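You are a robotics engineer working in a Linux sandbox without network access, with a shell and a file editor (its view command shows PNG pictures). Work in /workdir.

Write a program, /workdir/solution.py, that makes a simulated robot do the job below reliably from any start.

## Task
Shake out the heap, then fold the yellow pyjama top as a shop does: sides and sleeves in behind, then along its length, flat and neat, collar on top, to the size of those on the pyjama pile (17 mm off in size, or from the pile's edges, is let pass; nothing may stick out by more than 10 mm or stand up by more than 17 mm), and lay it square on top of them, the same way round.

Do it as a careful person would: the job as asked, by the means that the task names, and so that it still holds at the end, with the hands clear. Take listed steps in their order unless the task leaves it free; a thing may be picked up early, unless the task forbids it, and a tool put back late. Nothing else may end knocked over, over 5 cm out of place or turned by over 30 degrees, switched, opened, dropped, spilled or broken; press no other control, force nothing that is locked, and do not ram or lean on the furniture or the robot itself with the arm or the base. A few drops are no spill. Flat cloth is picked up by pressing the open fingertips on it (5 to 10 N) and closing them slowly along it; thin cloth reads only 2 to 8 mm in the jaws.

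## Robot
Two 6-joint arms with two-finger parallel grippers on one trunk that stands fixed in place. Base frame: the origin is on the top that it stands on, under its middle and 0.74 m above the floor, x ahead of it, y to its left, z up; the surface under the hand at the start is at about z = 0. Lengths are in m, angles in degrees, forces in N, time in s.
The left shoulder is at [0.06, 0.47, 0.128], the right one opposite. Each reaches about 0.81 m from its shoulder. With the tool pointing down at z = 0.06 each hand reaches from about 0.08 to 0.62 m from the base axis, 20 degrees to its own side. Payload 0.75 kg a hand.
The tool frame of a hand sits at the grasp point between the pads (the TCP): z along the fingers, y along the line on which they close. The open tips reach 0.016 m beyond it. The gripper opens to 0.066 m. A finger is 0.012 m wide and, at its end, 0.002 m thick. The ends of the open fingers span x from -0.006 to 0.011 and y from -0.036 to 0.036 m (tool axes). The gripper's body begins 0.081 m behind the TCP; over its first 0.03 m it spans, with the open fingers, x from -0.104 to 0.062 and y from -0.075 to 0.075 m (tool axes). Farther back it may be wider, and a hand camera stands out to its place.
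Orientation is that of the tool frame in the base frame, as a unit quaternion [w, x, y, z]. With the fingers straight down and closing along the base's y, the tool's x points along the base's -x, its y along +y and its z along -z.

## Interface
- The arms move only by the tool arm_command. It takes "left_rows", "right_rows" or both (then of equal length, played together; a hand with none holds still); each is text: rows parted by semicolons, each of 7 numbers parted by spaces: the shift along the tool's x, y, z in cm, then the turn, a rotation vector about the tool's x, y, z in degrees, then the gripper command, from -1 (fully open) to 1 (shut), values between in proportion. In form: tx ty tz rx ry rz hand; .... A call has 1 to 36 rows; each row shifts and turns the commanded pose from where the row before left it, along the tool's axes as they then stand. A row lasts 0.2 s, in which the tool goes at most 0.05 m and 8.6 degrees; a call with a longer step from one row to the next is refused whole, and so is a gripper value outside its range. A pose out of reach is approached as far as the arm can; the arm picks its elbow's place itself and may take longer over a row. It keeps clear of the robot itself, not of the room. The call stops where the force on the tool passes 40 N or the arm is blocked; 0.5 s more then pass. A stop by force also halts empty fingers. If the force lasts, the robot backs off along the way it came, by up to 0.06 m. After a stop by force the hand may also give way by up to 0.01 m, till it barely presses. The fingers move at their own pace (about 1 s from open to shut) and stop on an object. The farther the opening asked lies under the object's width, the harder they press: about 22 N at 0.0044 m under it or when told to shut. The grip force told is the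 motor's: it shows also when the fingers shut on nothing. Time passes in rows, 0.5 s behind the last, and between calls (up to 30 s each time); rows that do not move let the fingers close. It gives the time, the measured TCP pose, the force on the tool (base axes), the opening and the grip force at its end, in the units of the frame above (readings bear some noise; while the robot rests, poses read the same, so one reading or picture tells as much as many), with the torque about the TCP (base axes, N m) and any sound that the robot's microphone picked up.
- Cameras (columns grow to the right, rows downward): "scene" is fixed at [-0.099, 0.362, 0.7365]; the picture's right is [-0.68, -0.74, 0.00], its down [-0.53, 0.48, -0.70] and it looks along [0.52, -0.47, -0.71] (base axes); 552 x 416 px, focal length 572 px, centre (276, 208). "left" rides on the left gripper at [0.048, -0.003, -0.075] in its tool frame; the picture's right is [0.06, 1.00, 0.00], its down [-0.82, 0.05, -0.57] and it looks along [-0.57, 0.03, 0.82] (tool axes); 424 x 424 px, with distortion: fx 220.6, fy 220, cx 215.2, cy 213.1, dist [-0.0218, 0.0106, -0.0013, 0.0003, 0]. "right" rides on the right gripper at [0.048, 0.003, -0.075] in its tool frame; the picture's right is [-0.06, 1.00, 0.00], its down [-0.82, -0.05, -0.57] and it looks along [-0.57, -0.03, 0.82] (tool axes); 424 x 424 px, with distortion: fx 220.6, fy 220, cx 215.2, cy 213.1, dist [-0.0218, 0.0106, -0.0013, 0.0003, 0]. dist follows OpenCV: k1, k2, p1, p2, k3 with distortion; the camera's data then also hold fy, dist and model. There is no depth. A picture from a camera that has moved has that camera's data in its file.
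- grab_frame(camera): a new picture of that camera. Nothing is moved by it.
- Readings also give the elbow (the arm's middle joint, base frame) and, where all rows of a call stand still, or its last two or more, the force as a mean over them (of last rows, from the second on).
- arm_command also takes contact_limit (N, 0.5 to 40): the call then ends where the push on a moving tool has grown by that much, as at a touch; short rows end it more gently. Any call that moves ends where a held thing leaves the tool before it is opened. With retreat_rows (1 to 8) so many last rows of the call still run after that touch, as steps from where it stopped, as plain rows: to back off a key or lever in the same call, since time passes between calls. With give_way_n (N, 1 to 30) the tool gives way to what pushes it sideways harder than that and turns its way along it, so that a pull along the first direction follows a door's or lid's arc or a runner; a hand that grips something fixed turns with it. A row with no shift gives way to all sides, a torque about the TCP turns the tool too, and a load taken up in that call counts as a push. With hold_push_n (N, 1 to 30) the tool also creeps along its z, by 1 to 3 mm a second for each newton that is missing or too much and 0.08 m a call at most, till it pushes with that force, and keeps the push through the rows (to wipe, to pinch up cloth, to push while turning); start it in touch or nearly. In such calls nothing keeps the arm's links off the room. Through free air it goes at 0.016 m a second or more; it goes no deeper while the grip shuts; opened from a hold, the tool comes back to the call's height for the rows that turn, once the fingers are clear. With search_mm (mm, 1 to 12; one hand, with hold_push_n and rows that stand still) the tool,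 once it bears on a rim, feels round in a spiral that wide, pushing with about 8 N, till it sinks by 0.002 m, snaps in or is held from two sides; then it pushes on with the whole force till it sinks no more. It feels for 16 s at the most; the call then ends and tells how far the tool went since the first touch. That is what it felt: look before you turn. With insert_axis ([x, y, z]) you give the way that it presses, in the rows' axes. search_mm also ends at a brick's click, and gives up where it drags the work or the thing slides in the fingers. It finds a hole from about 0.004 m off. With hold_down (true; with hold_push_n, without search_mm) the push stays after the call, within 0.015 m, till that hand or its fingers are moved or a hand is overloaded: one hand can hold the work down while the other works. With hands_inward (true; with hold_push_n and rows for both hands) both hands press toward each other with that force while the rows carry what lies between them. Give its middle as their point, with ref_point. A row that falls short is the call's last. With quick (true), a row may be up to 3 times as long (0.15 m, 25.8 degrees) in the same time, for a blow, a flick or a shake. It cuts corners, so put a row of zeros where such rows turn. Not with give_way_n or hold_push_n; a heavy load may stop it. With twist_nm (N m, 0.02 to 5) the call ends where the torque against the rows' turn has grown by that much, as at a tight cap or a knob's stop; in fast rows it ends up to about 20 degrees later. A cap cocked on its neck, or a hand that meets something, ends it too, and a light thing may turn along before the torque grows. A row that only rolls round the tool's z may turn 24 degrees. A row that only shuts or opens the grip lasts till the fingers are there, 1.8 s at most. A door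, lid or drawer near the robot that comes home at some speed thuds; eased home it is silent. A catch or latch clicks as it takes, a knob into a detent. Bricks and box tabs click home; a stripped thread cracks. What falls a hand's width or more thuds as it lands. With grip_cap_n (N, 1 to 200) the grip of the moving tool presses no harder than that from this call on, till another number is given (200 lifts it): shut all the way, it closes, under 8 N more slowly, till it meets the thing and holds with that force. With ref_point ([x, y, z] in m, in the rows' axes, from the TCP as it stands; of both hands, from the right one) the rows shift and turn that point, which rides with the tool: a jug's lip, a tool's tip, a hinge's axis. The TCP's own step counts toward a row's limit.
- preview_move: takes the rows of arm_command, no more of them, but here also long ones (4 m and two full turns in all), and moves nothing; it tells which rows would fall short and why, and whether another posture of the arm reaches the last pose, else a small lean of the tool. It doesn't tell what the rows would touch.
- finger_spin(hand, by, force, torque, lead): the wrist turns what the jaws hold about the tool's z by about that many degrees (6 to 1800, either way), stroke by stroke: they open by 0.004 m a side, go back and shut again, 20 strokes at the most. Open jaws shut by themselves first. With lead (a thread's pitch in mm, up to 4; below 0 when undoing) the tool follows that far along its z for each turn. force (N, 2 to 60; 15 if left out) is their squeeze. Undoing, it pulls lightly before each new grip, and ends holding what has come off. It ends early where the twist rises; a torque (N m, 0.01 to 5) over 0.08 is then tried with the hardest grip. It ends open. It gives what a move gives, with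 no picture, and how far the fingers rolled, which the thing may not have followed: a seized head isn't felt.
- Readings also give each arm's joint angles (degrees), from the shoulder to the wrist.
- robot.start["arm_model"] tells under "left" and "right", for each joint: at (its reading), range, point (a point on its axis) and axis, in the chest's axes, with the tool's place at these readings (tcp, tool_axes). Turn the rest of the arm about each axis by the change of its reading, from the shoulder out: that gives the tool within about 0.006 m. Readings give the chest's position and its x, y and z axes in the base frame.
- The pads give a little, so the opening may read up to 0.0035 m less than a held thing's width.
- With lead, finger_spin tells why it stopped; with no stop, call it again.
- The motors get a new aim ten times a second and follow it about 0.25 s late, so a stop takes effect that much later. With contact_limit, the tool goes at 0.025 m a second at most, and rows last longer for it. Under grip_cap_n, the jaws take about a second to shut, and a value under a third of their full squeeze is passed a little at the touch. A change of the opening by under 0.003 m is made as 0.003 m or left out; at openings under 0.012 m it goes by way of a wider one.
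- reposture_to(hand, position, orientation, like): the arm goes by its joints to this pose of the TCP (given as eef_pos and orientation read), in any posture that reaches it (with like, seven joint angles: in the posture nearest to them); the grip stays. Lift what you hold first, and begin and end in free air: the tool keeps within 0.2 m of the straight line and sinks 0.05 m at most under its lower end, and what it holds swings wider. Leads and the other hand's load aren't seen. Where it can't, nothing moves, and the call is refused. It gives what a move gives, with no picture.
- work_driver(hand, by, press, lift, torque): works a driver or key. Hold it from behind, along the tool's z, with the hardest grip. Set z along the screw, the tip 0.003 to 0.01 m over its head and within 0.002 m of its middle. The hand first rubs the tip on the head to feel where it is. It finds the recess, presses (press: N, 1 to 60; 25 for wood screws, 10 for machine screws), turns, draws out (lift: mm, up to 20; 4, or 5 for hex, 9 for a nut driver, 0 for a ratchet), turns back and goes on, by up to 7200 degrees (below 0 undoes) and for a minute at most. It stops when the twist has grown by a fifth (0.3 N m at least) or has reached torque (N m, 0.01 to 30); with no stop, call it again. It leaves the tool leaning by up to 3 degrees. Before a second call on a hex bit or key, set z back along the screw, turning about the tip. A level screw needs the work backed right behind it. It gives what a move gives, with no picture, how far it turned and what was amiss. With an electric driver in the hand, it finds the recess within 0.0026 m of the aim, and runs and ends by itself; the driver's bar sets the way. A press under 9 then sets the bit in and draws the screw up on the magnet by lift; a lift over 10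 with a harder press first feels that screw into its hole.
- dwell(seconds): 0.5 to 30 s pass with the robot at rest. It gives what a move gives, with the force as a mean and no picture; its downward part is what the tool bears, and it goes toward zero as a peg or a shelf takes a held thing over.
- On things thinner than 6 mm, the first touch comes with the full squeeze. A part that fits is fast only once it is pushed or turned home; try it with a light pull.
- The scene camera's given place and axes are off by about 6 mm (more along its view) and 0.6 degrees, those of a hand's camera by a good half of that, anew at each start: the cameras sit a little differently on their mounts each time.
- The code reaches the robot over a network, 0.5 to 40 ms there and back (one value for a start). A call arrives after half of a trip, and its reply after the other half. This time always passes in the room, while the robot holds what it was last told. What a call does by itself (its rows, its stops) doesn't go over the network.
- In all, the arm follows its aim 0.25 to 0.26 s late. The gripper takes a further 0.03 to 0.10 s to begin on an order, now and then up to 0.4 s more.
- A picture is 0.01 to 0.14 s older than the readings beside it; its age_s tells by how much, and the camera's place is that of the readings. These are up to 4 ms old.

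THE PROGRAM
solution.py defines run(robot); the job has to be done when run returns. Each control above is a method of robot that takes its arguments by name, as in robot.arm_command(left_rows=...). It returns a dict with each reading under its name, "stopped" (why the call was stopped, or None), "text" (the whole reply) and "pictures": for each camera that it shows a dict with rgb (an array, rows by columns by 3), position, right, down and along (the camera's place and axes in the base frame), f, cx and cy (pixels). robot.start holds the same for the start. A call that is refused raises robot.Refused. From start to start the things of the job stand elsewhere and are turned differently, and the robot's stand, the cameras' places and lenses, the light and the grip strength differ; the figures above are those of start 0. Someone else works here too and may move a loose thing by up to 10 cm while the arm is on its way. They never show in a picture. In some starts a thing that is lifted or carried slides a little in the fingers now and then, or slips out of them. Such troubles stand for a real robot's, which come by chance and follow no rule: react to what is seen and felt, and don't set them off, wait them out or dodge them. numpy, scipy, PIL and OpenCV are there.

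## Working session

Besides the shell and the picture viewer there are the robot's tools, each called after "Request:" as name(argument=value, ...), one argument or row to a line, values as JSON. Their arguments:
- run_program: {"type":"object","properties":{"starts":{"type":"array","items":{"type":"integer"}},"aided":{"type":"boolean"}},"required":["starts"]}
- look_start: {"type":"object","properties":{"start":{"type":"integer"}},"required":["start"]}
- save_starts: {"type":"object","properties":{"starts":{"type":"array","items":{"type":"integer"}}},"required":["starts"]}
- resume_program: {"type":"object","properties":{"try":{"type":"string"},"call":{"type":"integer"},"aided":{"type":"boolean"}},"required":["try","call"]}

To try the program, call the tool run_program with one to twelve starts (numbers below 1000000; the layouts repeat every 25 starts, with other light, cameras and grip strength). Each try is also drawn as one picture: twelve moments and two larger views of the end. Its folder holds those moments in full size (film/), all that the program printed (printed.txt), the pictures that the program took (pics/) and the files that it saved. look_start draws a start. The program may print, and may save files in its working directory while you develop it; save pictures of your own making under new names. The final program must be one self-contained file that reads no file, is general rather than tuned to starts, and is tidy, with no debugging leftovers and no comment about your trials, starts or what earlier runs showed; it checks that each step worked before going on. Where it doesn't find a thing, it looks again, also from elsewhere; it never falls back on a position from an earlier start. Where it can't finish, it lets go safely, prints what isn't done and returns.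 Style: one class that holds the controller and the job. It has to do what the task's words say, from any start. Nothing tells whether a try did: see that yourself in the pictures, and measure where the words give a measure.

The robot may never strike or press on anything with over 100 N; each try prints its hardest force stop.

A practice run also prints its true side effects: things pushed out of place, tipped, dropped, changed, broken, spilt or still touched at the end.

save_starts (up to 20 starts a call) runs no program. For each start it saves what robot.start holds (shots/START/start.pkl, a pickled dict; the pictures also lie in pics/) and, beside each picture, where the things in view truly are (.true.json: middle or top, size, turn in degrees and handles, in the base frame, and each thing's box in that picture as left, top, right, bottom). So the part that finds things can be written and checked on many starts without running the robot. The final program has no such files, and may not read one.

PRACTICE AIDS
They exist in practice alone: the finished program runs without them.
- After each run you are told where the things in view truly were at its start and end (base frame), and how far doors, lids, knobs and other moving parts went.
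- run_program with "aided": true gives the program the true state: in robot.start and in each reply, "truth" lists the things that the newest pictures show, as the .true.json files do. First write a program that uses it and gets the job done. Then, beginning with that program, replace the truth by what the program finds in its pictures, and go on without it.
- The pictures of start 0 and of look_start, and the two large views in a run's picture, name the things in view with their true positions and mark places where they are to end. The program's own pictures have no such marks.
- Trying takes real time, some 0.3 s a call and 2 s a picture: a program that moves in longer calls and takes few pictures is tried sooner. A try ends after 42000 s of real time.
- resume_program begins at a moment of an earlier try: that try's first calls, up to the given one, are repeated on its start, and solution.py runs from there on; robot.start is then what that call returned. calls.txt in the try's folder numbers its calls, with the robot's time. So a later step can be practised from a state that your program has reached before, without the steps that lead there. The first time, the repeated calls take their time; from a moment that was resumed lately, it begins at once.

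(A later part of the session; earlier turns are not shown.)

```bash
cd /workdir; cat dev/core_see.py dev/core_arm.py
```

```text
def cells_to_table(cells):
    """Table coordinates of OpenCV points (column, row) of the plan view."""
    return PLAN_CORNER + CELL * np.asarray(cells, float).reshape(-1, 2)[:, ::-1]


def project(picture, points):
    """Pixels of points and their distance ahead of the camera."""
    local = (np.asarray(points, np.float32) - picture["place"].astype(np.float32)) @ picture["view"].astype(np.float32)
    depth = np.maximum(local[..., 2], 1e-3)
    x, y = np.clip(local[..., 0] / depth, -1.6, 1.6), np.clip(local[..., 1] / depth, -1.6, 1.6)
    K, (k1, k2, p1, p2, k3) = lens(picture)
    r2 = x * x + y * y
    radial = 1 + r2 * (k1 + r2 * (k2 + r2 * k3))
    u = K[0, 0] * (x * radial + 2 * p1 * x * y + p2 * (r2 + 2 * x * x)) + K[0, 2]
    v = K[1, 1] * (y * radial + p1 * (r2 + 2 * y * y) + 2 * p2 * x * y) + K[1, 2]
    return np.stack([u, v], -1).astype(np.float32), depth


def plan_points(height, step=1):
    rows, columns = np.mgrid[:PLAN_SHAPE[0]:step, :PLAN_SHAPE[1]:step]
    return np.stack([PLAN_CORNER[0] + CELL * rows, PLAN_CORNER[1] + CELL * columns, np.full(rows.shape, height)], -1)


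def colour_layers(picture):
    """Per pixel, from 0 to 1: yellow cloth, the pile's top, white print, and not hidden by the robot.

    Colours are judged against the wood of the table in the same picture.
    """
    def chroma(blur):
        smooth = cv2.GaussianBlur(picture["rgb"].astype(np.float32), (0, 0), blur)
        log = np.log(smooth + 3)
        return np.stack([log[..., 0] - log[..., 1], log[..., 1] - log[..., 2], smooth.max(2)], -1)

    fine, coarse, fingers = chroma(0.7), chroma(1.6), finger_mask(picture)
    on_table = cv2.remap(coarse * (1 - fingers)[..., None], project(picture, plan_points(0.0, 3))[0], None, cv2.INTER_NEAREST)
    warm = on_table[(on_table[..., 0] > 0.08) & (on_table[..., 1] > 0.2) & (on_table[..., 2] > 35)]
    if len(warm) < 50:
        return np.zeros(fingers.shape + (4,), np.float32)
    tint = warm[:, 1] - warm[:, 0]
    wood = np.median(warm[tint < np.percentile(tint, 15) + 0.16], 0)
    red, yellow = fine[..., 0] - wood[0], fine[..., 1] - wood[1]
    neutral = (np.abs(coarse[..., 0] - wood[0] + 0.25) < 0.22) & (np.abs(coarse[..., 1] - wood[1] + 0.42) < 0.25)
    robot = (neutral & (coarse[..., 2] < 0.55 * wood[2])) | (coarse[..., 2] < 0.2 * wood[2])
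    hidden = cv2.dilate(cv2.morphologyEx(robot.astype(np.uint8), cv2.MORPH_OPEN, np.ones((5, 5), np.uint8)) | fingers,
                        np.ones((7, 7), np.uint8))
    cloth = np.clip((yellow - red - 0.05) / 0.26, 0, 1) * (red > -0.3) * (yellow > 0)
    pile = np.clip((-red - 0.2) / 0.35, 0, 1) * np.clip((yellow + 0.8) / 0.2, 0, 1)
    white = (yellow < -0.25) & (red > -0.42) & (fine[..., 2] > 0.85 * wood[2])
    return np.stack([cloth, pile, white, 1 - hidden], -1).astype(np.float32)


def plan_views(pictures, height):
    """Each picture's colour layers laid on a level plane, and how much each cell of it counts."""
    points, layers, weights = plan_points(height), [], []
    for picture in pictures:
        pixels, depth = project(picture, points)
        flat = cv2.remap(picture["layers"], pixels, None, cv2.INTER_LINEAR)
        steep = (picture["place"][2] - height) / np.linalg.norm(points - picture["place"], axis=2)
        layers.append(flat[..., :3])
        weights.append((flat[..., 3] > 0.99) * np.clip(steep - 0.35, 0, 1) ** 2 / depth ** 2)
    return np.array(layers), np.array(weights, np.float32)


def plan(pictures, height):
    """The blended plan view: layers for cloth, pile and print, and where anything was seen."""
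    layers, weights = plan_views(pictures, height)
    total = weights.sum(0)
    return (layers * weights[..., None]).sum(0) / (total[..., None] + 1e-9), total > 0


def largest_patch(mask):
    """The largest connected part of a mask, with its holes filled."""
    mask = cv2.morphologyEx(mask.astype(np.uint8), cv2.MORPH_OPEN, np.ones((3, 3), np.uint8))
    contours = cv2.findContours(mask, cv2.RETR_EXTERNAL, cv2.CHAIN_APPROX_NONE)[0]
    patch = np.zeros(mask.shape, np.uint8)
    if contours:
        cv2.drawContours(patch, [max(contours, key=cv2.contourArea)], -1, 1, cv2.FILLED)
    return patch


def outline(patch):
    """Points on the table round a patch."""
    contours = cv2.findContours(patch, cv2.RETR_EXTERNAL, cv2.CHAIN_APPROX_NONE)[0]
    if not contours:
        raise RuntimeError("the cloth is not to be seen")
    return cells_to_table(max(contours, key=len))


def cloth_patch(pictures, height):
    """The yellow top in plan, its print included, and the area of the print that shows."""
    layers = plan(pictures, height)[0]
    yellow = largest_patch(layers[..., 0] > 0.5)
    hull = cv2.fillConvexPoly(np.zeros_like(yellow), cv2.convexHull(cv2.findNonZero(yellow)), 1) if yellow.any() else yellow
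    white = cv2.morphologyEx((layers[..., 2] > 0.5).astype(np.uint8), cv2.MORPH_OPEN, np.ones((3, 3), np.uint8)) & hull
    return largest_patch(cv2.morphologyEx(yellow | white, cv2.MORPH_CLOSE, np.ones((3, 3), np.uint8))), white


def footprint(pictures, height=0.006):
    """The part of the table that a heap covers from all sides."""
    layers, weights = plan_views(pictures, height)
    bare = ((np.maximum(layers[..., 0], layers[..., 2]) < 0.3) * weights).sum(0)
    return largest_patch(bare < 0.12 * weights.sum(0))


def distance_field(patch):
    """A function that tells how far points lie outside a patch (below zero: inside)."""
    field = cv2.distanceTransform(1 - patch, cv2.DIST_L2, 5) - cv2.distanceTransform(patch, cv2.DIST_L2, 5)
    field = CELL * (field - 0.5 * np.sign(field))
    return lambda points: map_coordinates(field, ((np.asarray(points)[:, :2] - PLAN_CORNER) / CELL).T, order=1, mode="nearest")


def tip_of(patch, point, radius=0.035):
    """The direction in which the cloth spreads from a point of its outline."""
    near = cells_to_table(cv2.findNonZero(patch)) - point
    return unit(vec(*near[np.linalg.norm(near, axis=1) < radius].mean(0), 0.0))


def spot(end, length, aside, height=0.0):
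    """A point given by its distance from a square end, along the cloth and to the left of that."""
    return end["middle"] + length * along(end["heading"]) + aside * along(end["heading"] + 90) + height * UP


def seen_from(end, points):
    """Distances of table points from a square end, along the cloth and to the left of that."""
    return (np.asarray(points)[..., :2] - end["middle"][:2]) @ np.stack([along(end["heading"]), along(end["heading"] + 90)], 1)[:2]


def square_end(patch, width, depth, near=None):
    """The end of a patch that is most like the end of a strip of this width, with straight sides `depth` long.

    Gives its middle, the heading into the cloth, its width, and the share of its edges that lie as they should.
    """
    distance = distance_field(patch)
    across, down = np.linspace(-0.45, 0.45, 31), np.linspace(0.012, depth, 20)

    def misses(x):
        end = {"middle": vec(x[0], x[1], 0), "heading": 1000 * x[2]}
        return distance(np.vstack([spot(end, 0.0, x[3] * across[:, None])] + [spot(end, down[:, None], side * x[3] / 2) for side in (-1, 1)]))

    edge = outline(patch)
    centre = cells_to_table(cv2.findNonZero(patch)).mean(0)
    corners = cv2.approxPolyDP(cv2.convexHull(edge.astype(np.float32)), 0.004, True).reshape(-1, 2)
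    guesses = []
    for a, b in itertools.permutations(corners.astype(float), 2):
        heading = heading_of(b - a) + 90
        if 0.6 * width < np.linalg.norm(b - a) < 1.25 * width and along(heading)[:2] @ (centre - a) > 0:
            if near is None or abs(wrapped(heading - near)) < 35:
                guesses.append(vec(*(a + b) / 2, heading / 1000, np.linalg.norm(b - a)))
    fits = []
    for x in sorted(guesses, key=lambda x: np.minimum(np.abs(misses(x)), 0.03).sum())[:6]:
        for scale in (0.01, 0.003):
            x = least_squares(misses, x, loss="cauchy", f_scale=scale, x_scale=0.01, diff_step=1e-3, max_nfev=25).x
        fit = np.mean(1 / (1 + (misses(x) / 0.007) ** 4))
        fits.append((fit - 2 * abs(x[3] - width), {"middle": vec(x[0], x[1], 0), "heading": wrapped(1000 * x[2]), "width": x[3], "fit": fit}))
    return max(fits, key=lambda item: item[0])[1] if fits else None


def length_of(end, patch, half_width):
    """How far a patch reaches from its square end, within a band round its middle."""
    local = seen_from(end, outline(patch))
    return local[np.abs(local[:, 1]) < half_width, 0].max() + CELL / 2


class Job:
    """Drives the two arms and their cameras through the job."""

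    def __init__(self, robot):
        self.robot, self.reply = robot, robot.start
        self.errors = {camera: np.zeros(12) for camera in HANDS + ("scene",)}
        self.sent = {hand: self.reading(hand) for hand in HANDS}
        self.opening = {hand: FULL_OPENING for hand in HANDS}

    # ---- Arms. Plans are made in true poses; the arms are told, and read, poses that carry their joints' errors.

    def reading(self, hand):
        return vec(*self.reply[hand + "_eef_pos"]), Rotation.from_quat(np.roll(self.reply[hand + "_orientation"], -1)).as_matrix()

    def with_errors(self, hand, pose, sign):
        q = inverse_kinematics(hand, *pose)
        return pose if q is None else forward_kinematics(hand, q + sign * np.degrees(self.errors[hand][:6]))[:2]

    def aim(self, hand):
        """The true pose that the hand was last sent to."""
        return self.with_errors(hand, self.sent[hand], 1)

    def tips(self, hand):
        """Where the fingertips truly are."""
        p, R = self.with_errors(hand, self.reading(hand), 1)
        return p + TIP * R[:, 2]

    def gap(self, hand):
        return self.reply[hand + "_finger_gap"]

    def send(self, paths, **options):
        """Plays a list of true poses with openings per hand; returns why it was stopped, if it was."""
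        reach = 3 if options.get("quick") else 1
        rows, ends = {hand: [] for hand in paths}, {hand: [] for hand in paths}
        last = {hand: self.sent[hand] for hand in paths}
        for steps in zip(*paths.values()):
            goals = {hand: self.with_errors(hand, step[:2], -1) for hand, step in zip(paths, steps)}
            parts = max(rows_between(last[hand], goals[hand], 0.0495 * reach, 8.5 * reach) for hand in paths)
            for hand, step in zip(paths, steps):
                for p, R in [between(last[hand], goals[hand], k / parts) for k in range(1, parts + 1)]:
                    q, S = last[hand]
                    numbers = (*(100 * (p - q) @ S), *np.degrees(rotvec(S.T @ R)), 1 - 2 * step[2] / FULL_OPENING)
                    rows[hand].append(" ".join(f"{number:.4f}" for number in numbers))
                    ends[hand].append(((p, R), step[2]))
                    last[hand] = p, R
        for first in range(0, max(map(len, rows.values())), 36):
            self.reply = self.robot.arm_command(**{hand + "_rows": "; ".join(rows[hand][first:first + 36]) for hand in paths}, **options)
            for hand in paths:
                self.sent[hand], self.opening[hand] = ends[hand][first:first + 36][-1]
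            if self.reply["stopped"]:
                self.sent.update({hand: self.reading(hand) for hand in paths})
                return self.reply["stopped"]
        return None

    def route(self, legs, start=None):
        """Poses, row by row, along straight legs; raises where an arm cannot follow or the hands come too near.

        A leg maps hands to (fingertip position, axes, opening), and may hold a "pace" (m a row) and a least number of "rows".
        """
        hands = [hand for hand in HANDS if any(hand in leg for leg in legs)]
        now = {hand: (start or {}).get(hand) or (*self.aim(hand), self.opening[hand]) for hand in HANDS}
        paths = {hand: [] for hand in hands}
        for leg in legs:
            goals = dict(now)
            for hand in set(hands) & set(leg):
                goals[hand] = (*reaching(hand, *leg[hand][:2]), leg[hand][2])
            count = max(leg.get("rows", 1), *(rows_between(now[hand], goals[hand], leg.get("pace", 0.047), 8.2 * max(1, leg.get("pace", 0) / 0.05))
                                              for hand in hands))
            for hand in hands:
                for k in range(1, count + 1):
                    p, R = between(now[hand], goals[hand], k / count)
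                    paths[hand].append((p, R if feasible(hand, p, R, 0) else leant_into_reach(hand, p, R, 0.3), goals[hand][2]))
            now = goals
        for hand in hands:
            if np.abs(np.diff([inverse_kinematics(hand, p, R)[5] for p, R, _ in paths[hand]])).max(initial=0) > 90:
                raise RuntimeError(f"the {hand} wrist cannot turn that far")
        if not self.apart(paths):
            raise RuntimeError("the hands would meet")
        return paths

    def apart(self, paths):
        count = max(map(len, paths.values()))
        left, right = (paths.get(hand) or [self.aim(hand)] * count for hand in HANDS)
        return all(np.linalg.norm(a[0] - b[0]) > 0.45 or clearance(a[:2], b[:2]) > 0.015 for a, b in zip(left, right))

    def move(self, *legs, **options):
        return self.send(self.route(legs), **options)

    def swing(self, goals):
        """Takes empty hands through free air, by their joints, to (TCP, axes, opening)."""
        ends = {hand: (inverse_kinematics(hand, *self.aim(hand)), inverse_kinematics(hand, *goal[:2])) for hand, goal in goals.items()}

        def poses(hand, count):
            return [forward_kinematics(hand, off_the_wall(hand, q))[:2] for q in np.linspace(*ends[hand], count + 1)]

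        count = max(1, *(math.ceil(1.05 * sum(rows_between(a, b, 0.00495, 0.85) for a, b in zip(way, way[1:])) / 10)
                         for way in (poses(hand, 4) for hand in goals)))
        paths = {hand: [(*pose, goals[hand][2]) for pose in poses(hand, count)[1:]] for hand in goals}
        if len(paths) == 2 and not self.apart(paths):
            first = next((hand for hand in HANDS if self.apart({hand: paths[hand]})), None)
            if first is None:
                raise RuntimeError("the hands would meet")
            self.swing({first: goals[first]})
            return self.swing({hand: goals[hand] for hand in goals if hand != first})
        stopped = self.send(paths)
        if stopped:
            raise RuntimeError(f"a hand was held up on its way: {stopped}")

    # ---- Cameras.

    def take(self, camera):
        picture = dict(self.robot.grab_frame(camera=camera)["pictures"][camera], camera=camera)
        picture["position"], picture["axes"] = vec(*picture["position"]), camera_axes(picture)
        if camera in HANDS:
            picture["joints"] = vec(*self.reply[camera + "_joint angles"])[[0, 1, 3, 4, 5, 6]] * JOINT_SIGN[camera]
        return picture

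    def placed(self, picture):
        picture["place"], picture["view"] = corrected_camera(picture, self.errors[picture["camera"]])
        picture["layers"] = colour_layers(picture)
        return picture

    def view_from(self, views):
        """Pictures from poses (TCP, axes) of one hand or both."""
        self.swing({hand: (*pose, FULL_OPENING) for hand, pose in views.items()})
        return [self.take(hand) for hand in views]

    def park(self, *hands):
        self.swing({hand: (*view_pose(hand, vec(0.33, 0.33 * SIDE[hand], 0.34), vec(0.33, 0.0, 0.0)), FULL_OPENING) for hand in hands})

    def take_bearings(self):
        """Looks at the table from many sides, and finds the errors of the joints from what the pictures have in common."""
        pictures = []
        for rounds in range(3):
            for hand in HANDS:
                self.park(*HANDS)
                for pose in bearing_views(hand, rounds):
                    pictures += self.view_from({hand: pose})
                pictures.append(self.take("scene"))
            self.errors, support = calibrate(pictures)
            if min(support[hand] for hand in HANDS) > 500:
                return [self.placed(picture) for picture in pictures if picture["camera"] in HANDS]
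        raise RuntimeError("the cameras show too little to take their bearings from")

    def survey(self, centre, radius=0.25):
        """Pictures of the table round a centre, by both hands."""
        pictures, height = [], min(0.40, 0.2 + radius)
        for ahead in (-1, 1):
            pictures += self.view_from({
                hand: view_pose(hand, vec(centre[0] - 0.02 + 0.3 * ahead * radius, centre[1] + 0.17 * SIDE[hand], height),
                                vec(centre[0] + 0.35 * ahead * radius, centre[1] + 0.35 * ahead * radius * -SIDE[hand], 0.0))
                for hand in HANDS})
        return [self.placed(picture) for picture in pictures]

    # ---- Taking hold of cloth and letting it go.

    def pinch(self, grasps, sweep=0.0):
        """Presses the open fingertips on the cloth and closes them along it.

        A grasp is (spot, axes, opening, inward): the fingers meet at the spot, less the share `sweep` of half the opening inward.
        Returns whether every hand holds cloth.
        """
        self.swing({hand: (*reaching(hand, spot + 0.13 * UP, R), opening) for hand, (spot, R, opening, _) in grasps.items()})
        self.move({hand: (spot - 0.04 * R[:, 2], R, opening) for hand, (spot, R, opening, _) in grasps.items()},
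                  {"rows": 2, **{hand: (spot - 0.003 * R[:, 2], R, opening) for hand, (spot, R, opening, _) in grasps.items()}})
        paths = {}
        for hand, (_, _, opening, inward) in grasps.items():
            p, R = self.aim(hand)
            closing = [(p + share * sweep * opening / 2 * inward, R, opening * (1 - share)) for share in ((1 / 3, 2 / 3, 1, 1) if sweep else (1,))]
            paths[hand] = [(p, R, opening)] * 6 + closing
        for _ in range(3):
            stopped = self.send(paths, hold_push_n=PRESS)
            if not stopped:
                for hand in grasps:
                    p, R = self.sent[hand]
                    self.sent[hand] = p + ((self.reading(hand)[0] - p) @ R[:, 2] + 0.005) * R[:, 2], R
                break
            paths = {hand: [(*self.aim(hand), 0.0)] for hand in grasps}
        return self.holds(*grasps)

    def holds(self, *hands):
        return all(self.gap(hand) > 0.0008 for hand in hands)

    def here(self, hand):
        """The fingertips' place and the axes that the hand was last sent to."""
        p, R = self.aim(hand)
        return p + TIP * R[:, 2], R

    def let_go(self, aways, opening=0.035):
        """Opens the fingers and draws them up and away."""
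        now = {hand: self.here(hand) for hand in aways}
        self.move({hand: (p, R, opening) for hand, (p, R) in now.items()},
                  {"rows": 2, **{hand: (p + aways[hand] + 0.04 * UP, R, opening) for hand, (p, R) in now.items()}},
                  {hand: (p + aways[hand] + 0.12 * UP, R, opening) for hand, (p, R) in now.items()})
```

```bash
cd /workdir; cat dev/x1.py dev/devrun.py dev/v1.py
```

```text
    # ---- experiment

    def pile(self, pictures):
        layers = plan(pictures, 0.04)[0]
        patch = largest_patch(layers[..., 1] > 0.5)
        centre = cells_to_table(cv2.findNonZero(patch)).mean(0)
        moon = cells_to_table(cv2.findNonZero(patch * (layers[..., 2] > 0.5).astype(np.uint8))).mean(0)
        end = square_end(patch, 0.18, 0.17, heading_of(centre - moon))
        end["length"], end["outline"] = length_of(end, patch, 0.09), outline(patch)
        return end

    def pair(self, centre, span, axes, opening=0.0, **more):
        return {**more, **{hand: (vec(*centre) + SIDE[hand] * span / 2 * along(90), axes[hand], opening) for hand in HANDS}}

    def shake(self, x, y, z, span, axes):
        self.move(*(self.pair((x + dx, y, z), span, axes, pace=0.15) for dx in (0.06, -0.06, 0.06, -0.06, 0.0)), quick=True)

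    def spread_heap(self, pictures):
        patch = footprint(pictures)
        hull = cv2.convexHull(outline(patch).astype(np.float32)).reshape(-1, 2).astype(float)
        ends = sorted(max(itertools.combinations(hull, 2), key=lambda two: np.linalg.norm(two[0] - two[1])), key=lambda p: -p[1])
        inward = {hand: tip_of(patch, end) for hand, end in zip(HANDS, ends)}
        spots = {hand: vec(*end, 0) + 0.022 * inward[hand] for hand, end in zip(HANDS, ends)}
        axes = pinch_axes({hand: (spots[hand], heading_of(inward[hand]) + 90) for hand in HANDS})
        self.note("ends", ends, inward)
        if not self.pinch({hand: (spots[hand], axes[hand], 0.042, inward[hand]) for hand in HANDS}):
            self.glance("missed"); raise RuntimeError("NOT HELD")
        axes = {hand: turn(UP, 90 - heading_of(ends[0] - ends[1])) @ axes[hand] for hand in HANDS}
        y = 0.04
        self.move({"rows": 2, **{hand: (self.here(hand)[0] + 0.06 * UP, self.here(hand)[1], 0.0) for hand in HANDS}},
                  self.pair((0.33, y, 0.25), 0.30, axes), self.pair((0.38, y, 0.45), 0.36 if self.v["feel"] else 0.44, axes))
        if self.v["feel"]:
            self.move(self.pair((0.38, y, 0.45), 0.45, axes), contact_limit=8)
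        self.shake(0.38, y, 0.45, 0.44, axes)
        self.move(self.pair((0.58, y, 0.38), 0.44, axes), self.pair((0.55, y, 0.31), 0.44, axes), self.pair((0.21, y, 0.02), 0.44, axes))
        self.let_go({hand: 0.03 * SIDE[hand] * along(90) for hand in HANDS})

    def lay_by_hem(self, end, face_up, pile):
        far = abs(end["heading"]) > 90
        sides = {"left": -1 if far else 1, "right": 1 if far else -1}
        inward, half = along(end["heading"]), end["width"] / 2 - 0.018
        spots = {hand: spot(end, 0.005, sides[hand] * half) for hand in HANDS}
        axes = pinch_axes({hand: (spots[hand], end["heading"]) for hand in HANDS})
        if not self.pinch({hand: (spots[hand], axes[hand], 0.04, inward) for hand in HANDS}, self.v["sweep"]):
            self.glance("missed"); raise RuntimeError("NOT HELD")
        axes = {hand: turn(UP, 90 - heading_of(spots["left"] - spots["right"])) @ axes[hand] for hand in HANDS}
        far = far != face_up
        beside = pile["outline"][np.abs(pile["outline"][:, 0] - (0.22 if far else 0.44)) < 0.14]
        y, span = max(0.025, beside[:, 1].max(initial=-1) + 0.29), 2 * half
        x0, x1, way = (0.085, 0.53, 1) if far else (0.61, 0.16, -1)
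        self.move({"rows": 2, **{hand: (self.here(hand)[0] + 0.05 * UP, self.here(hand)[1], 0.0) for hand in HANDS}},
                  self.pair((0.3 if far else 0.45, y, 0.48), span, axes))
        self.glance("hang")
        if self.v["shake"]:
            self.shake(0.3 if far else 0.45, y, 0.48, span, axes)
        self.move(self.pair((x0, y, 0.46), span, axes, rows=7), self.pair((x0 + way * 0.03, y, 0.41), span, axes, rows=2),
                  self.pair((x1 - way * 0.03, y, 0.035), span, axes, pace=0.04), self.pair((x1, y, 0.008), span, axes, rows=2))
        self.glance("down")
        self.let_go({hand: 0.02 * way * along(0) for hand in HANDS})
        return 180.0 if far else 0.0

    def arc(self, start, goal, R, rise):
        return [(start + (goal - start) * (1 - math.cos(a)) / 2 + rise * math.sin(a) * UP, R, 0.0) for a in np.linspace(0, math.pi, 6)[1:]]

    def flip_point(self, hand, end, length, aside, side, tag):
        """aside: distance of the inner finger from the middle line"""
        inward = -side * along(end["heading"] + 90)
        centre = spot(end, length, side * (aside + 0.02))
        R = pinch_axes({hand: (centre, heading_of(inward))})[hand]
        if not self.pinch({hand: (centre, R, 0.04, inward)}, self.v["sweep"]):
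            self.glance("missed"); raise RuntimeError("NOT HELD")
        self.glance(tag + "_held", hand)
        return R

    def fold_side(self, end, side):
        hand = "left" if spot(end, 0, side)[1] > end["middle"][1] else "right"
        self.park(*HANDS)
        fold = 0.0945 + 0.003
        for part in self.v["order"]:
            if part == "s":
                cuff = max((seen_from(end, vec(*p)) for p in self.truth()["own_corners"][2:]), key=lambda q: side * q[1])
                length, aside = cuff[0] - 0.008, abs(cuff[1]) - 0.02
                nominal = vec(end["length"] - 0.11, 0.225)
                self.note("cuff", cuff, nominal)
            else:
                length, aside = 0.02, end["width"] / 2 - 0.022
                nominal = vec(length, aside)
            R = self.flip_point(hand, end, length, aside, side, part)
            legs, start = [], self.here(hand)[0] * (1, 1, 0)
            if np.linalg.norm(nominal - (length, aside)) > 0.03:
                length, aside = nominal
                start = spot(end, length, side * aside, 0.015)
                legs = [(self.here(hand)[0] + 0.025 * UP, R, 0.0), (start, R, 0.0)]
            legs += self.arc(start, spot(end, length, side * (2 * fold - aside), 0.012), R, 0.5 * (aside - fold) + 0.015)
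            self.move(*({hand: leg} for leg in legs), {hand: legs[-1]})
            self.glance(part + "_put", hand)
            self.let_go({hand: -0.01 * side * along(end["heading"] + 90)})
            self.glance(part + "_free", hand)

    def fold_length(self, end):
        far = abs(end["heading"]) > 90
        sides = {"left": -1 if far else 1, "right": 1 if far else -1}
        half = end["width"] / 2 - 0.028
        spots = {hand: spot(end, 0.006, sides[hand] * half) for hand in HANDS}
        axes = pinch_axes({hand: (spots[hand], end["heading"]) for hand in HANDS})
        if not self.pinch({hand: (spots[hand], axes[hand], 0.044, along(end["heading"])) for hand in HANDS}, self.v["sweep"]):
            self.glance("missed"); raise RuntimeError("NOT HELD")
        self.glance("hem_held")
        goal = end["length"] - 0.022 - 0.028
        arcs = {hand: self.arc(self.here(hand)[0], spot(end, goal, sides[hand] * half, 0.018), axes[hand], 0.12) for hand in HANDS}
        self.move(*({"pace": 0.04, **{hand: arcs[hand][k] for hand in HANDS}} for k in (0, 1, 2, 3, 4, 4)))
        self.glance("hem_put")
        self.let_go({hand: 0.015 * along(end["heading"]) for hand in HANDS})

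    def carry(self, pack, pile):
        mode, hand = self.v["carry"], "right"
        L, W = pack["length"], pack["width"]
        middle = spot(pile, pile["length"] / 2, 0)
        if mode == "fold":
            inset, opening, size, out, out2 = 0.03, 0.048, L, pack["heading"] + 180, pile["heading"] + 180
        elif mode == "open":
            inset, opening, size, out, out2 = 0.065, 0.06, L, pack["heading"], pile["heading"]
        else:
            inset, opening, size, out, out2 = 0.03, 0.048, W, pack["heading"] - 90, pile["heading"] + 90
        n, n2, hang = along(out), along(out2), size - inset
        centre = spot(pack, L / 2, 0) + (size / 2 - inset + opening / 2) * n
        goal = middle + (size / 2 - inset) * n2
        first, top = pinch_axes({hand: (centre, out)})[hand], 0.042
        self.park(*HANDS)
        twist = wrapped(out2 - out - 180)
        for R, twist in itertools.product((first, first @ turn(UP, 180)), (twist, twist - math.copysign(360, twist))):
            lifted = centre - 0.7 * hang * n + (hang + top + 0.04) * UP
            over = goal - (hang + 0.035) * n2 + (hang + top + 0.03) * UP
            level = turn(UP, twist) @ tool_axes(heading_of(R[:, 1]) - 90)
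            legs = [{"rows": 2, hand: (centre - 0.02 * n + 0.05 * UP, R, 0.0)}, {hand: (lifted, R, 0.0)}]
            legs += [{"pace": 0.04, hand: (lifted + s * (over - lifted), turn(UP, s * twist) @ tool_axes(heading_of(R[:, 1]) - 90), 0.0)} for s in (1 / 3, 2 / 3, 1)]
            down = [{"pace": 0.03, hand: (goal - 0.025 * n2 + (top + 0.035) * UP, level, 0.0)}, {"rows": 2, hand: (goal + (top + 0.008) * UP, level, 0.0)}]
            try:
                if not feasible(hand, centre - TIP * R[:, 2], R): continue
                self.route(legs + down, {hand: (centre - TIP * R[:, 2], R, 0.0)})
                break
            except RuntimeError as e:
                self.note("carry option", e)
        if not self.pinch({hand: (centre, R, opening, -n)}, self.v["sweep"]):
            self.glance("missed"); raise RuntimeError("NOT HELD")
        self.glance("pack_held")
        self.move(*legs[:2]); self.glance("pack_up")
        self.move(*legs[2:]); self.glance("pack_over")
        self.move(*down); self.glance("pack_down")
        self.let_go({hand: 0.01 * n2})

    def look_at_pile(self, centre):
        pictures = []
        for offset in ((-0.1, 0.0), (0.0, 0.09), (-0.02, -0.1), (0.05, 0.0)):
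            pictures += self.view_from({"right": view_pose("right", vec(centre[0] + offset[0], centre[1] + offset[1], 0.32), vec(*centre[:2], 0.04))})
        return [self.placed(p) for p in pictures]

    def work(self):
        pictures = self.take_bearings()
        self.note("errors", {c: np.degrees(e[:6]).round(1) for c, e in self.errors.items()})
        pile = self.pile(pictures)
        pile = self.pile(self.keep("pile", self.look_at_pile(spot(pile, 0.11, 0))))
        self.note("pile", {k: v for k, v in pile.items() if k != "outline"}, spot(pile, pile["length"] / 2, 0))
        self.spread_heap(pictures + self.keep("heap", self.survey((0.29, 0.05), 0.12)))
        patch, white = cloth_patch(self.keep("lay1", self.survey((0.34, 0.04))), 0.002)
        end = square_end(patch, 0.325, 0.14); self.note("end", end, white.sum() * CELL ** 2)
        near = self.lay_by_hem(end, white.sum() * CELL ** 2 > 0.001, pile)
        patch, white = cloth_patch(self.keep("lay2", self.survey((0.34, 0.04))), 0.002)
        end = square_end(patch, 0.325, 0.22, near); end["length"] = length_of(end, patch, 0.085); self.note("end", end, white.sum() * CELL ** 2)
        for side in (1, -1):
            self.fold_side(end, side)
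            patch, white = cloth_patch(self.keep(f"side{side}", self.survey(spot(end, 0.21, 0), 0.2)), 0.005)
        strip = square_end(patch, 0.19, 0.3, near); strip["length"] = length_of(strip, patch, 0.085); self.note("strip", strip)
        self.fold_length(strip)
        patch, white = cloth_patch(self.keep("pack", self.survey(spot(end, 0.32, 0), 0.13)), 0.008)
        pack = square_end(patch, 0.19, 0.17, near); pack["length"] = length_of(pack, patch, 0.085); self.note("pack", pack)
        self.carry(pack, pile)
        self.keep("final", self.look_at_pile(spot(pile, 0.11, 0)))
        self.park(*HANDS)


import pickle, time, traceback
KEYS = {0.3538: 0, 0.2828: 1, 0.2896: 2, 0.3096: 3, 0.2728: 4, 0.3109: 5, 0.2957: 6, 0.3384: 7, 0.3044: 8, 0.2927: 9, 0.302: 10, 0.3157: 11}


class Dev(Job):
    def __init__(self, robot):
        super().__init__(robot)
        self.log, self.t0, self.n, self.last_truth, self.calls = open("log.txt", "a"), time.time(), 0, None, 0
        np.set_printoptions(precision=4, suppress=True, linewidth=250, legacy="1.25")

    def note(self, *things):
        print(f"[{self.reply['time_s']:.1f} {time.time() - self.t0:.0f} #{self.calls}]", *things, file=self.log, flush=True)

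    def truth(self):
        return self.last_truth

    def see_truth(self, reply):
        for t in reply.get("truth") or []:
            if "yellow" in t["name"]: self.last_truth = t

    def send(self, paths, **options):
        stopped = super().send(paths, **options)
        self.calls += 1
        self.see_truth(self.reply)
        self.note("  ", len(next(iter(paths.values()))), options or "", *(f"{h[0]} {self.tips(h).round(3)} e{(1000 * (self.reading(h)[0] - self.sent[h][0])).round()} F{self.reply[h + '_force']} g{self.gap(h)}" for h in paths), stopped or "")
        return stopped

    def take(self, camera):
        reply = self.robot.grab_frame(camera=camera); self.calls += 1
        self.see_truth(reply)
        robot, self.robot = self.robot, type("R", (), {"grab_frame": staticmethod(lambda camera: reply)})
        picture = super().take(camera)
        self.robot = robot
        return picture

    def keep(self, tag, pictures):
        self.n += 1
        pickle.dump(dict(pics=[{k: v for k, v in p.items() if k != "layers"} for p in pictures], truth=self.last_truth, errors=self.errors), open(f"k{self.n:03d}_{tag}.pkl", "wb"))
        self.note("KEEP", self.n, tag, {k: v for k, v in (self.last_truth or {}).items() if k not in ("name", "box")})
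        return pictures

    def glance(self, tag, hand=None):
        self.keep("g_" + tag, [self.take(c) for c in ("scene",) + HANDS])


def run(robot):
    job = Dev(robot)
    s = KEYS[min(KEYS, key=lambda k: abs(k - robot.start["left_eef_pos"][0]))]
    job.v = variant(s); job.note(s, job.v)
    try:
        job.work()
    except Exception as e:
        job.note(traceback.format_exc()); print("failed", e)
    print(s, "real", round(time.time() - job.t0))

def variant(s):
    return dict(feel=s % 4 == 1, sweep=float(s % 2), shake=s % 3 != 0, order="cs" if s in (3, 4, 8) else "sc",
                carry={0: "fold", 1: "fold", 3: "fold", 4: "open", 6: "open", 7: "fold", 10: "open", 2: "fold", 5: "fold", 8: "side", 9: "side", 11: "side"}[s])
```

```bash
cd /workdir; ls runs | tail -20; ls runs/009_start9; cat dev/mv.py dev/gv.py dev/tl.py dev/fake2.py
```

```text
008_start2
008_start3
008_start4
008_start5
008_start6
008_start7
008_start8
008_start9
009_start0
009_start1
009_start10
009_start11
009_start2
009_start3
009_start4
009_start5
009_start6
009_start7
009_start8
009_start9
calls.txt
film
film.png
k001_pile.pkl
k002_heap.pkl
k003_lay1.pkl
k004_g_hang.pkl
k005_g_down.pkl
k006_lay2.pkl
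k007_g_s_held.pkl
k008_g_s_put.pkl
k009_g_s_free.pkl
k010_g_c_held.pkl
k011_g_c_put.pkl
k012_g_c_free.pkl
k013_side1.pkl
k014_g_s_held.pkl
k015_g_s_put.pkl
k016_g_s_free.pkl
k017_g_missed.pkl
log.txt
pics
printed.txt
solution.py
"""mv.py run tags [starts] [cols] [up]: mosaics of surveys"""
exec(open('/workdir/dev/tl.py').read())
def load_keep(f):
    d=vw.load(f)
    for p in d['pics']: place(p,d['errors'])
    return d
def mos(f,box=(0.04,0.64,-0.28,0.36),up=1.4,h=0.004,mark=True):
    d=load_keep(f); im=mosaic([p for p in d['pics'] if p['camera']!='scene'],h,up,box,power=5); t=d['truth']
    im=vw.grid(im,*box,CELL/up,0.1)
    if t and mark:
        for p,c in zip(t['own_corners']+[t['neck']],[(255,0,0),(255,0,255),(0,0,255),(0,255,255),(0,255,0)]): cv2.circle(im,px(p,box,up),3,c,1)
    cv2.putText(im,f.split('/')[-2].split('start')[1]+' '+os.path.basename(f)[:-4]+(' z%.3f'%t['top_z'] if t else ''),(40,14),0,0.5,(255,255,255),1)
    return im
def files(run,tags,starts=None):
    ds=sorted(glob.glob(f'/workdir/runs/{run}_start*'),key=lambda d:int(d.split('start')[1]))
    return [f for d in ds if not starts or d.split('start')[1] in starts for f in sorted(glob.glob(d+'/k*.pkl')) if os.path.basename(f)[5:-4] in tags]
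if __name__=='__main__':
    a=sys.argv; starts=a[3].split(',') if len(a)>3 and a[3]!='all' else None
    box=eval(a[6]) if len(a)>6 else (0.04,0.64,-0.28,0.36)
    vw.sheet([mos(f,box,up=float(a[5]) if len(a)>5 else 1.4) for f in files(a[1],a[2].split(','),starts)],int(a[4]) if len(a)>4 else 4,'/workdir/pics/v.png')
"""gv.py run tags starts cams cols scale: raw pictures"""
exec(open('/workdir/dev/mv.py').read().split("if __name__")[0])
a=sys.argv; ims=[]
for f in files(a[1],a[2].split(','),None if a[3]=='all' else a[3].split(',')):
    for p in vw.load(f)['pics']:
        if p['camera'][0] in a[4]:
            im=p['rgb']; im=np.clip(im*min(1.8,200/np.percentile(im,97)),0,255).astype('u1')
            if p['down'][2]>0.3 or (p['camera']!='scene' and p['down'][2]>-0.3): im=im[::-1,::-1]
            im=cv2.resize(im,None,fx=float(a[6]),fy=float(a[6]),interpolation=cv2.INTER_AREA)
            cv2.putText(im,f.split('/')[-2].split('start')[1]+' '+os.path.basename(f)[1:-4]+' '+p['camera'][0],(3,14),0,0.45,(255,255,255),1); ims.append(im)
vw.sheet(ims,int(a[5]),'/workdir/pics/v.png')
"""offline helpers"""
import sys,glob,pickle,os,numpy as np,cv2,time
sys.path.insert(0,'/workdir/dev'); import vw
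for _f in ('core_head','core_cam','core_see'): exec(open(f'/workdir/dev/{_f}.py').read())
def old_picture(f):
    d=vw.load(f); p=dict(d['pic']); p['camera']=d['cam']; p['axes']=camera_axes(p); p['position']=np.asarray(p['position'],float)
    if d['cam']!='scene': p['joints']=np.array(d['read'][d['cam']+'_joint angles'])[[0,1,3,4,5,6]]*JOINT_SIGN[d['cam']]
    p['tag']=d['tag']; p['truth']=d.get('truth'); return p
def place(p,errors):
    p['place'],p['view']=corrected_camera(p,errors[p['camera']]); p['layers']=colour_layers(p); return p
def mosaic(pics,height=0.003,up=2,box=(0.0,0.7,-0.55,0.45),power=3):
    """rgb mosaic, +x up, +y left"""
    x0,x1,y0,y1=box; res=CELL/up
    X,Y=np.meshgrid(np.arange(x1,x0,-res),np.arange(y1,y0,-res),indexing='ij'); P=np.stack([X,Y,np.full(X.shape,height)],-1)
    acc=np.zeros(X.shape+(3,),'f4'); W=np.zeros(X.shape,'f4')
    for p in pics:
        uv,d=project(p,P); ok=cv2.remap(p['layers'][...,3].copy(),uv,None,cv2.INTER_LINEAR)>0.99
        im=cv2.remap(p['rgb'],uv,None,cv2.INTER_CUBIC).astype('f4')
        m=(p['layers'][...,0]>0.8)&(p['layers'][...,3]>0)
        g=np.array([175,135,60])/np.median(p['rgb'][m],0) if m.sum()>500 else 1.0
        st=(p['place'][2]-height)/np.linalg.norm(P-p['place'],axis=2)
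        w=np.minimum(cv2.distanceTransform(ok.astype('u1'),cv2.DIST_L2,3)/15,1)*(np.clip(st-0.35,0,1)**2/d**2)**power
        acc+=im*g*w[...,None]; W+=w
    return np.clip(acc/(W[...,None]+1e-12),0,255).astype('u1')
def px(p,box,up=2): return int(round((box[3]-p[1])/CELL*up)),int(round((box[1]-p[0])/CELL*up))
def show_mask(m): return np.ascontiguousarray(m[::-1,::-1])
"""kinematic stand-in with a flat painted world"""
import pickle, sys, os, glob, json, numpy as np, cv2
from scipy.spatial.transform import Rotation as Rot
src = open('/workdir/solution.py').read(); ns = {}; exec(src, ns); globals().update({k: v for k, v in ns.items() if not k.startswith('__')})
def shirt(kind, hem, heading):
    e = {"middle": vec(*hem, 0), "heading": heading}
    h = {"flat": [(0, .162), (.25, .162), (.245, .22), (.33, .265), (.375, .155), (.43, .058), (.41, 0)],
         "flop": [(0, .162), (.2, .162), (.26, .24), (.28, .22), (.28, 0)], "strip": [(0, .095), (.41, .095), (.43, .058), (.41, 0)],
         "pack": [(.205, .095), (.41, .095), (.43, .058), (.41, 0)]}[kind]
    P = np.array([spot(e, *q) for q in h + [(a, -b) for a, b in h[::-1]]])
    return P, [spot(e, .015, .15), spot(e, .015, -.15), spot(e, .32, -.25), spot(e, .32, .25)]
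class Fake:
    class Refused(Exception): pass
    def __init__(s, n):
        s.start = pickle.load(open(f'/workdir/shots/{n}/start.pkl', 'rb')); s.cur = dict(s.start); s.t = 0; s.n = n
        s.P = {h: (np.array(s.start[h + '_eef_pos']), Rot.from_quat(np.roll(s.start[h + '_orientation'], -1))) for h in HANDS}
        s.mount = {}
        for h in HANDS:
            p, R = s.P[h]; pic = s.start['pictures'][h]; s.mount[h] = (R.inv().apply(pic['position'] - p), R.inv().as_matrix() @ camera_axes(pic))
        for f in glob.glob(f'/workdir/shots/{n}/pics/*.true.json'):
            for t in json.load(open(f))['things']:
                if 'folded' in t['name'] and t['centre'][2] > 0.025: s.pile = t
        s.B = n % 25 in (2, 5, 8, 9, 11, 12, 20, 21, 23); s.releases = 0; s.closed = False; s.low = 9; s.gap = 9
    def arm_command(s, quick=False, **kw):
        for h in HANDS:
            if h + '_rows' not in kw: continue
            p, R = s.P[h]; rows = [np.array(r.split(), float) for r in kw[h + '_rows'].split(';')]; k = 3 if quick else 1
            assert len(rows) <= 36
            for r in rows:
                assert np.linalg.norm(r[:3]) <= 5.0 * k and np.linalg.norm(r[3:6]) <= 8.6 * k and abs(r[6]) <= 1, r
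                p = p + R.apply(r[:3] / 100); R = R * Rot.from_rotvec(r[3:6], degrees=True)
                if s.t > 3 and not feasible(h, p, R.as_matrix(), -0.5): print('infeasible', s.t, h, p.round(3), inverse_kinematics(h, p, R.as_matrix()))
            if 'hold_push_n' in kw: p = p + R.apply([0, 0, 0.008])
            s.P[h] = (p, R); s.cur[h + '_eef_pos'] = list(p); s.cur[h + '_orientation'] = list(np.roll(R.as_quat(), 1)); s.cur[h + '_finger_gap'] = max(0.004, 0.033 * (1 - r[6]))
            if 'hold_push_n' in kw: s.P[h] = (p + R.apply([0, 0, 0.005]), R)
            q = inverse_kinematics(h, p, R.as_matrix()) * JOINT_SIGN[h]; s.cur[h + '_joint angles'] = list(np.insert(q, 2, 0))
        closed = any(s.cur[h + '_finger_gap'] < 0.005 for h in HANDS); s.releases += s.closed and not closed; s.closed = closed
        s.t += 0.5 + 0.2 * len(rows); s.cur['time_s'] = s.t; s.cur['stopped'] = None
        return dict(s.cur)
    def world(s):
        k = s.releases; hem, hd = ((0.135, 0.04), 2) if s.B else ((0.555, 0.04), 178)
        if k == 0: return np.array([(.2, .07, 0), (.224, .156, 0), (.33, .14, 0), (.39, .02, 0), (.344, -.056, 0), (.25, -.03, 0)]), [vec(0, 0, 0)] * 4, None
        if k == 1: return (*shirt('flop', (0.49, 0.03), 176), vec(0.25, 0.04, 0) if s.B else None)
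        return (*shirt('flat' if k < 6 else 'strip' if k == 6 else 'pack', hem, hd), None)
    def grab_frame(s, camera):
        pic = dict(s.start['pictures'][camera])
        if camera in HANDS:
            p, R = s.P[camera]; pic['position'] = p + R.apply(s.mount[camera][0]); pic['right'], pic['down'], pic['along'] = (R.as_matrix() @ s.mount[camera][1]).T
        pic['place'], pic['view'] = np.array(pic['position']), camera_axes(pic)
        im = np.zeros_like(pic['rgb']); im[:] = (165, 120, 78)
        def fill(P, c):
            P = np.vstack([np.linspace(a, b, 20) for a, b in zip(P, np.roll(P, -1, 0))]); cv2.fillPoly(im, [np.round(project(pic, P)[0] * 8).astype('i4')], c, cv2.LINE_AA, 3)
        disc = lambda c: np.array([c + 0.03 * along(a) for a in range(0, 360, 20)])
        P, own, moon = s.world(); fill(P, (175, 138, 58))
        if moon is not None: fill(disc(moon), (220, 220, 215))
        e = {"middle": vec(*s.pile['centre'][:2], 0.04), "heading": s.pile['yaw'] + 90}
        fill(np.array([spot(e, *q) for q in ((-.11, .09), (.095, .09), (.11, .055), (.095, 0), (.11, -.055), (.095, -.09), (-.11, -.09))]), (60, 130, 120)); fill(disc(spot(e, -0.04, 0)), (220, 220, 215))
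        pic['rgb'] = im; s.t += 0.05
        return dict(s.cur, pictures={camera: pic}, truth=[dict(name='yellow', own_corners=[list(p) for p in own])])
if __name__ == '__main__':
    ns['calibrate'] = lambda pics: ({c: np.zeros(12) for c in HANDS + ('scene',)}, {c: 9999 for c in HANDS + ('scene',)})
    for n in sys.argv[1:]:
        os.system(f'rm -rf /tmp/fk{n}; mkdir -p /tmp/fk{n}'); os.chdir(f'/tmp/fk{n}')
        r = Fake(int(n)); ns['run'](r); print('sim time', round(r.t), 'releases', r.releases)
```

View /workdir/start0/pics/000_scene.png

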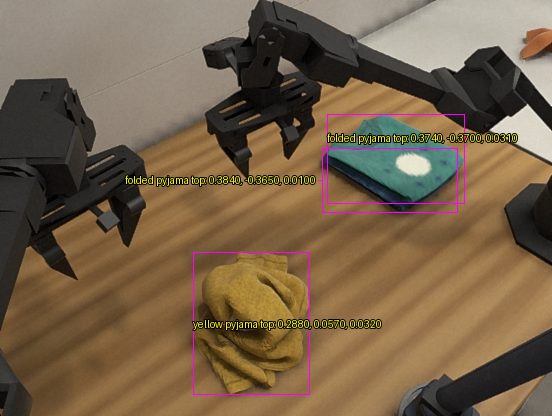

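```bash
cd /workdir; python3 dev/mv.py 009 lay1,lay2 1,3,7,2,5,9 4 1.4
```

```text
(no output)
```

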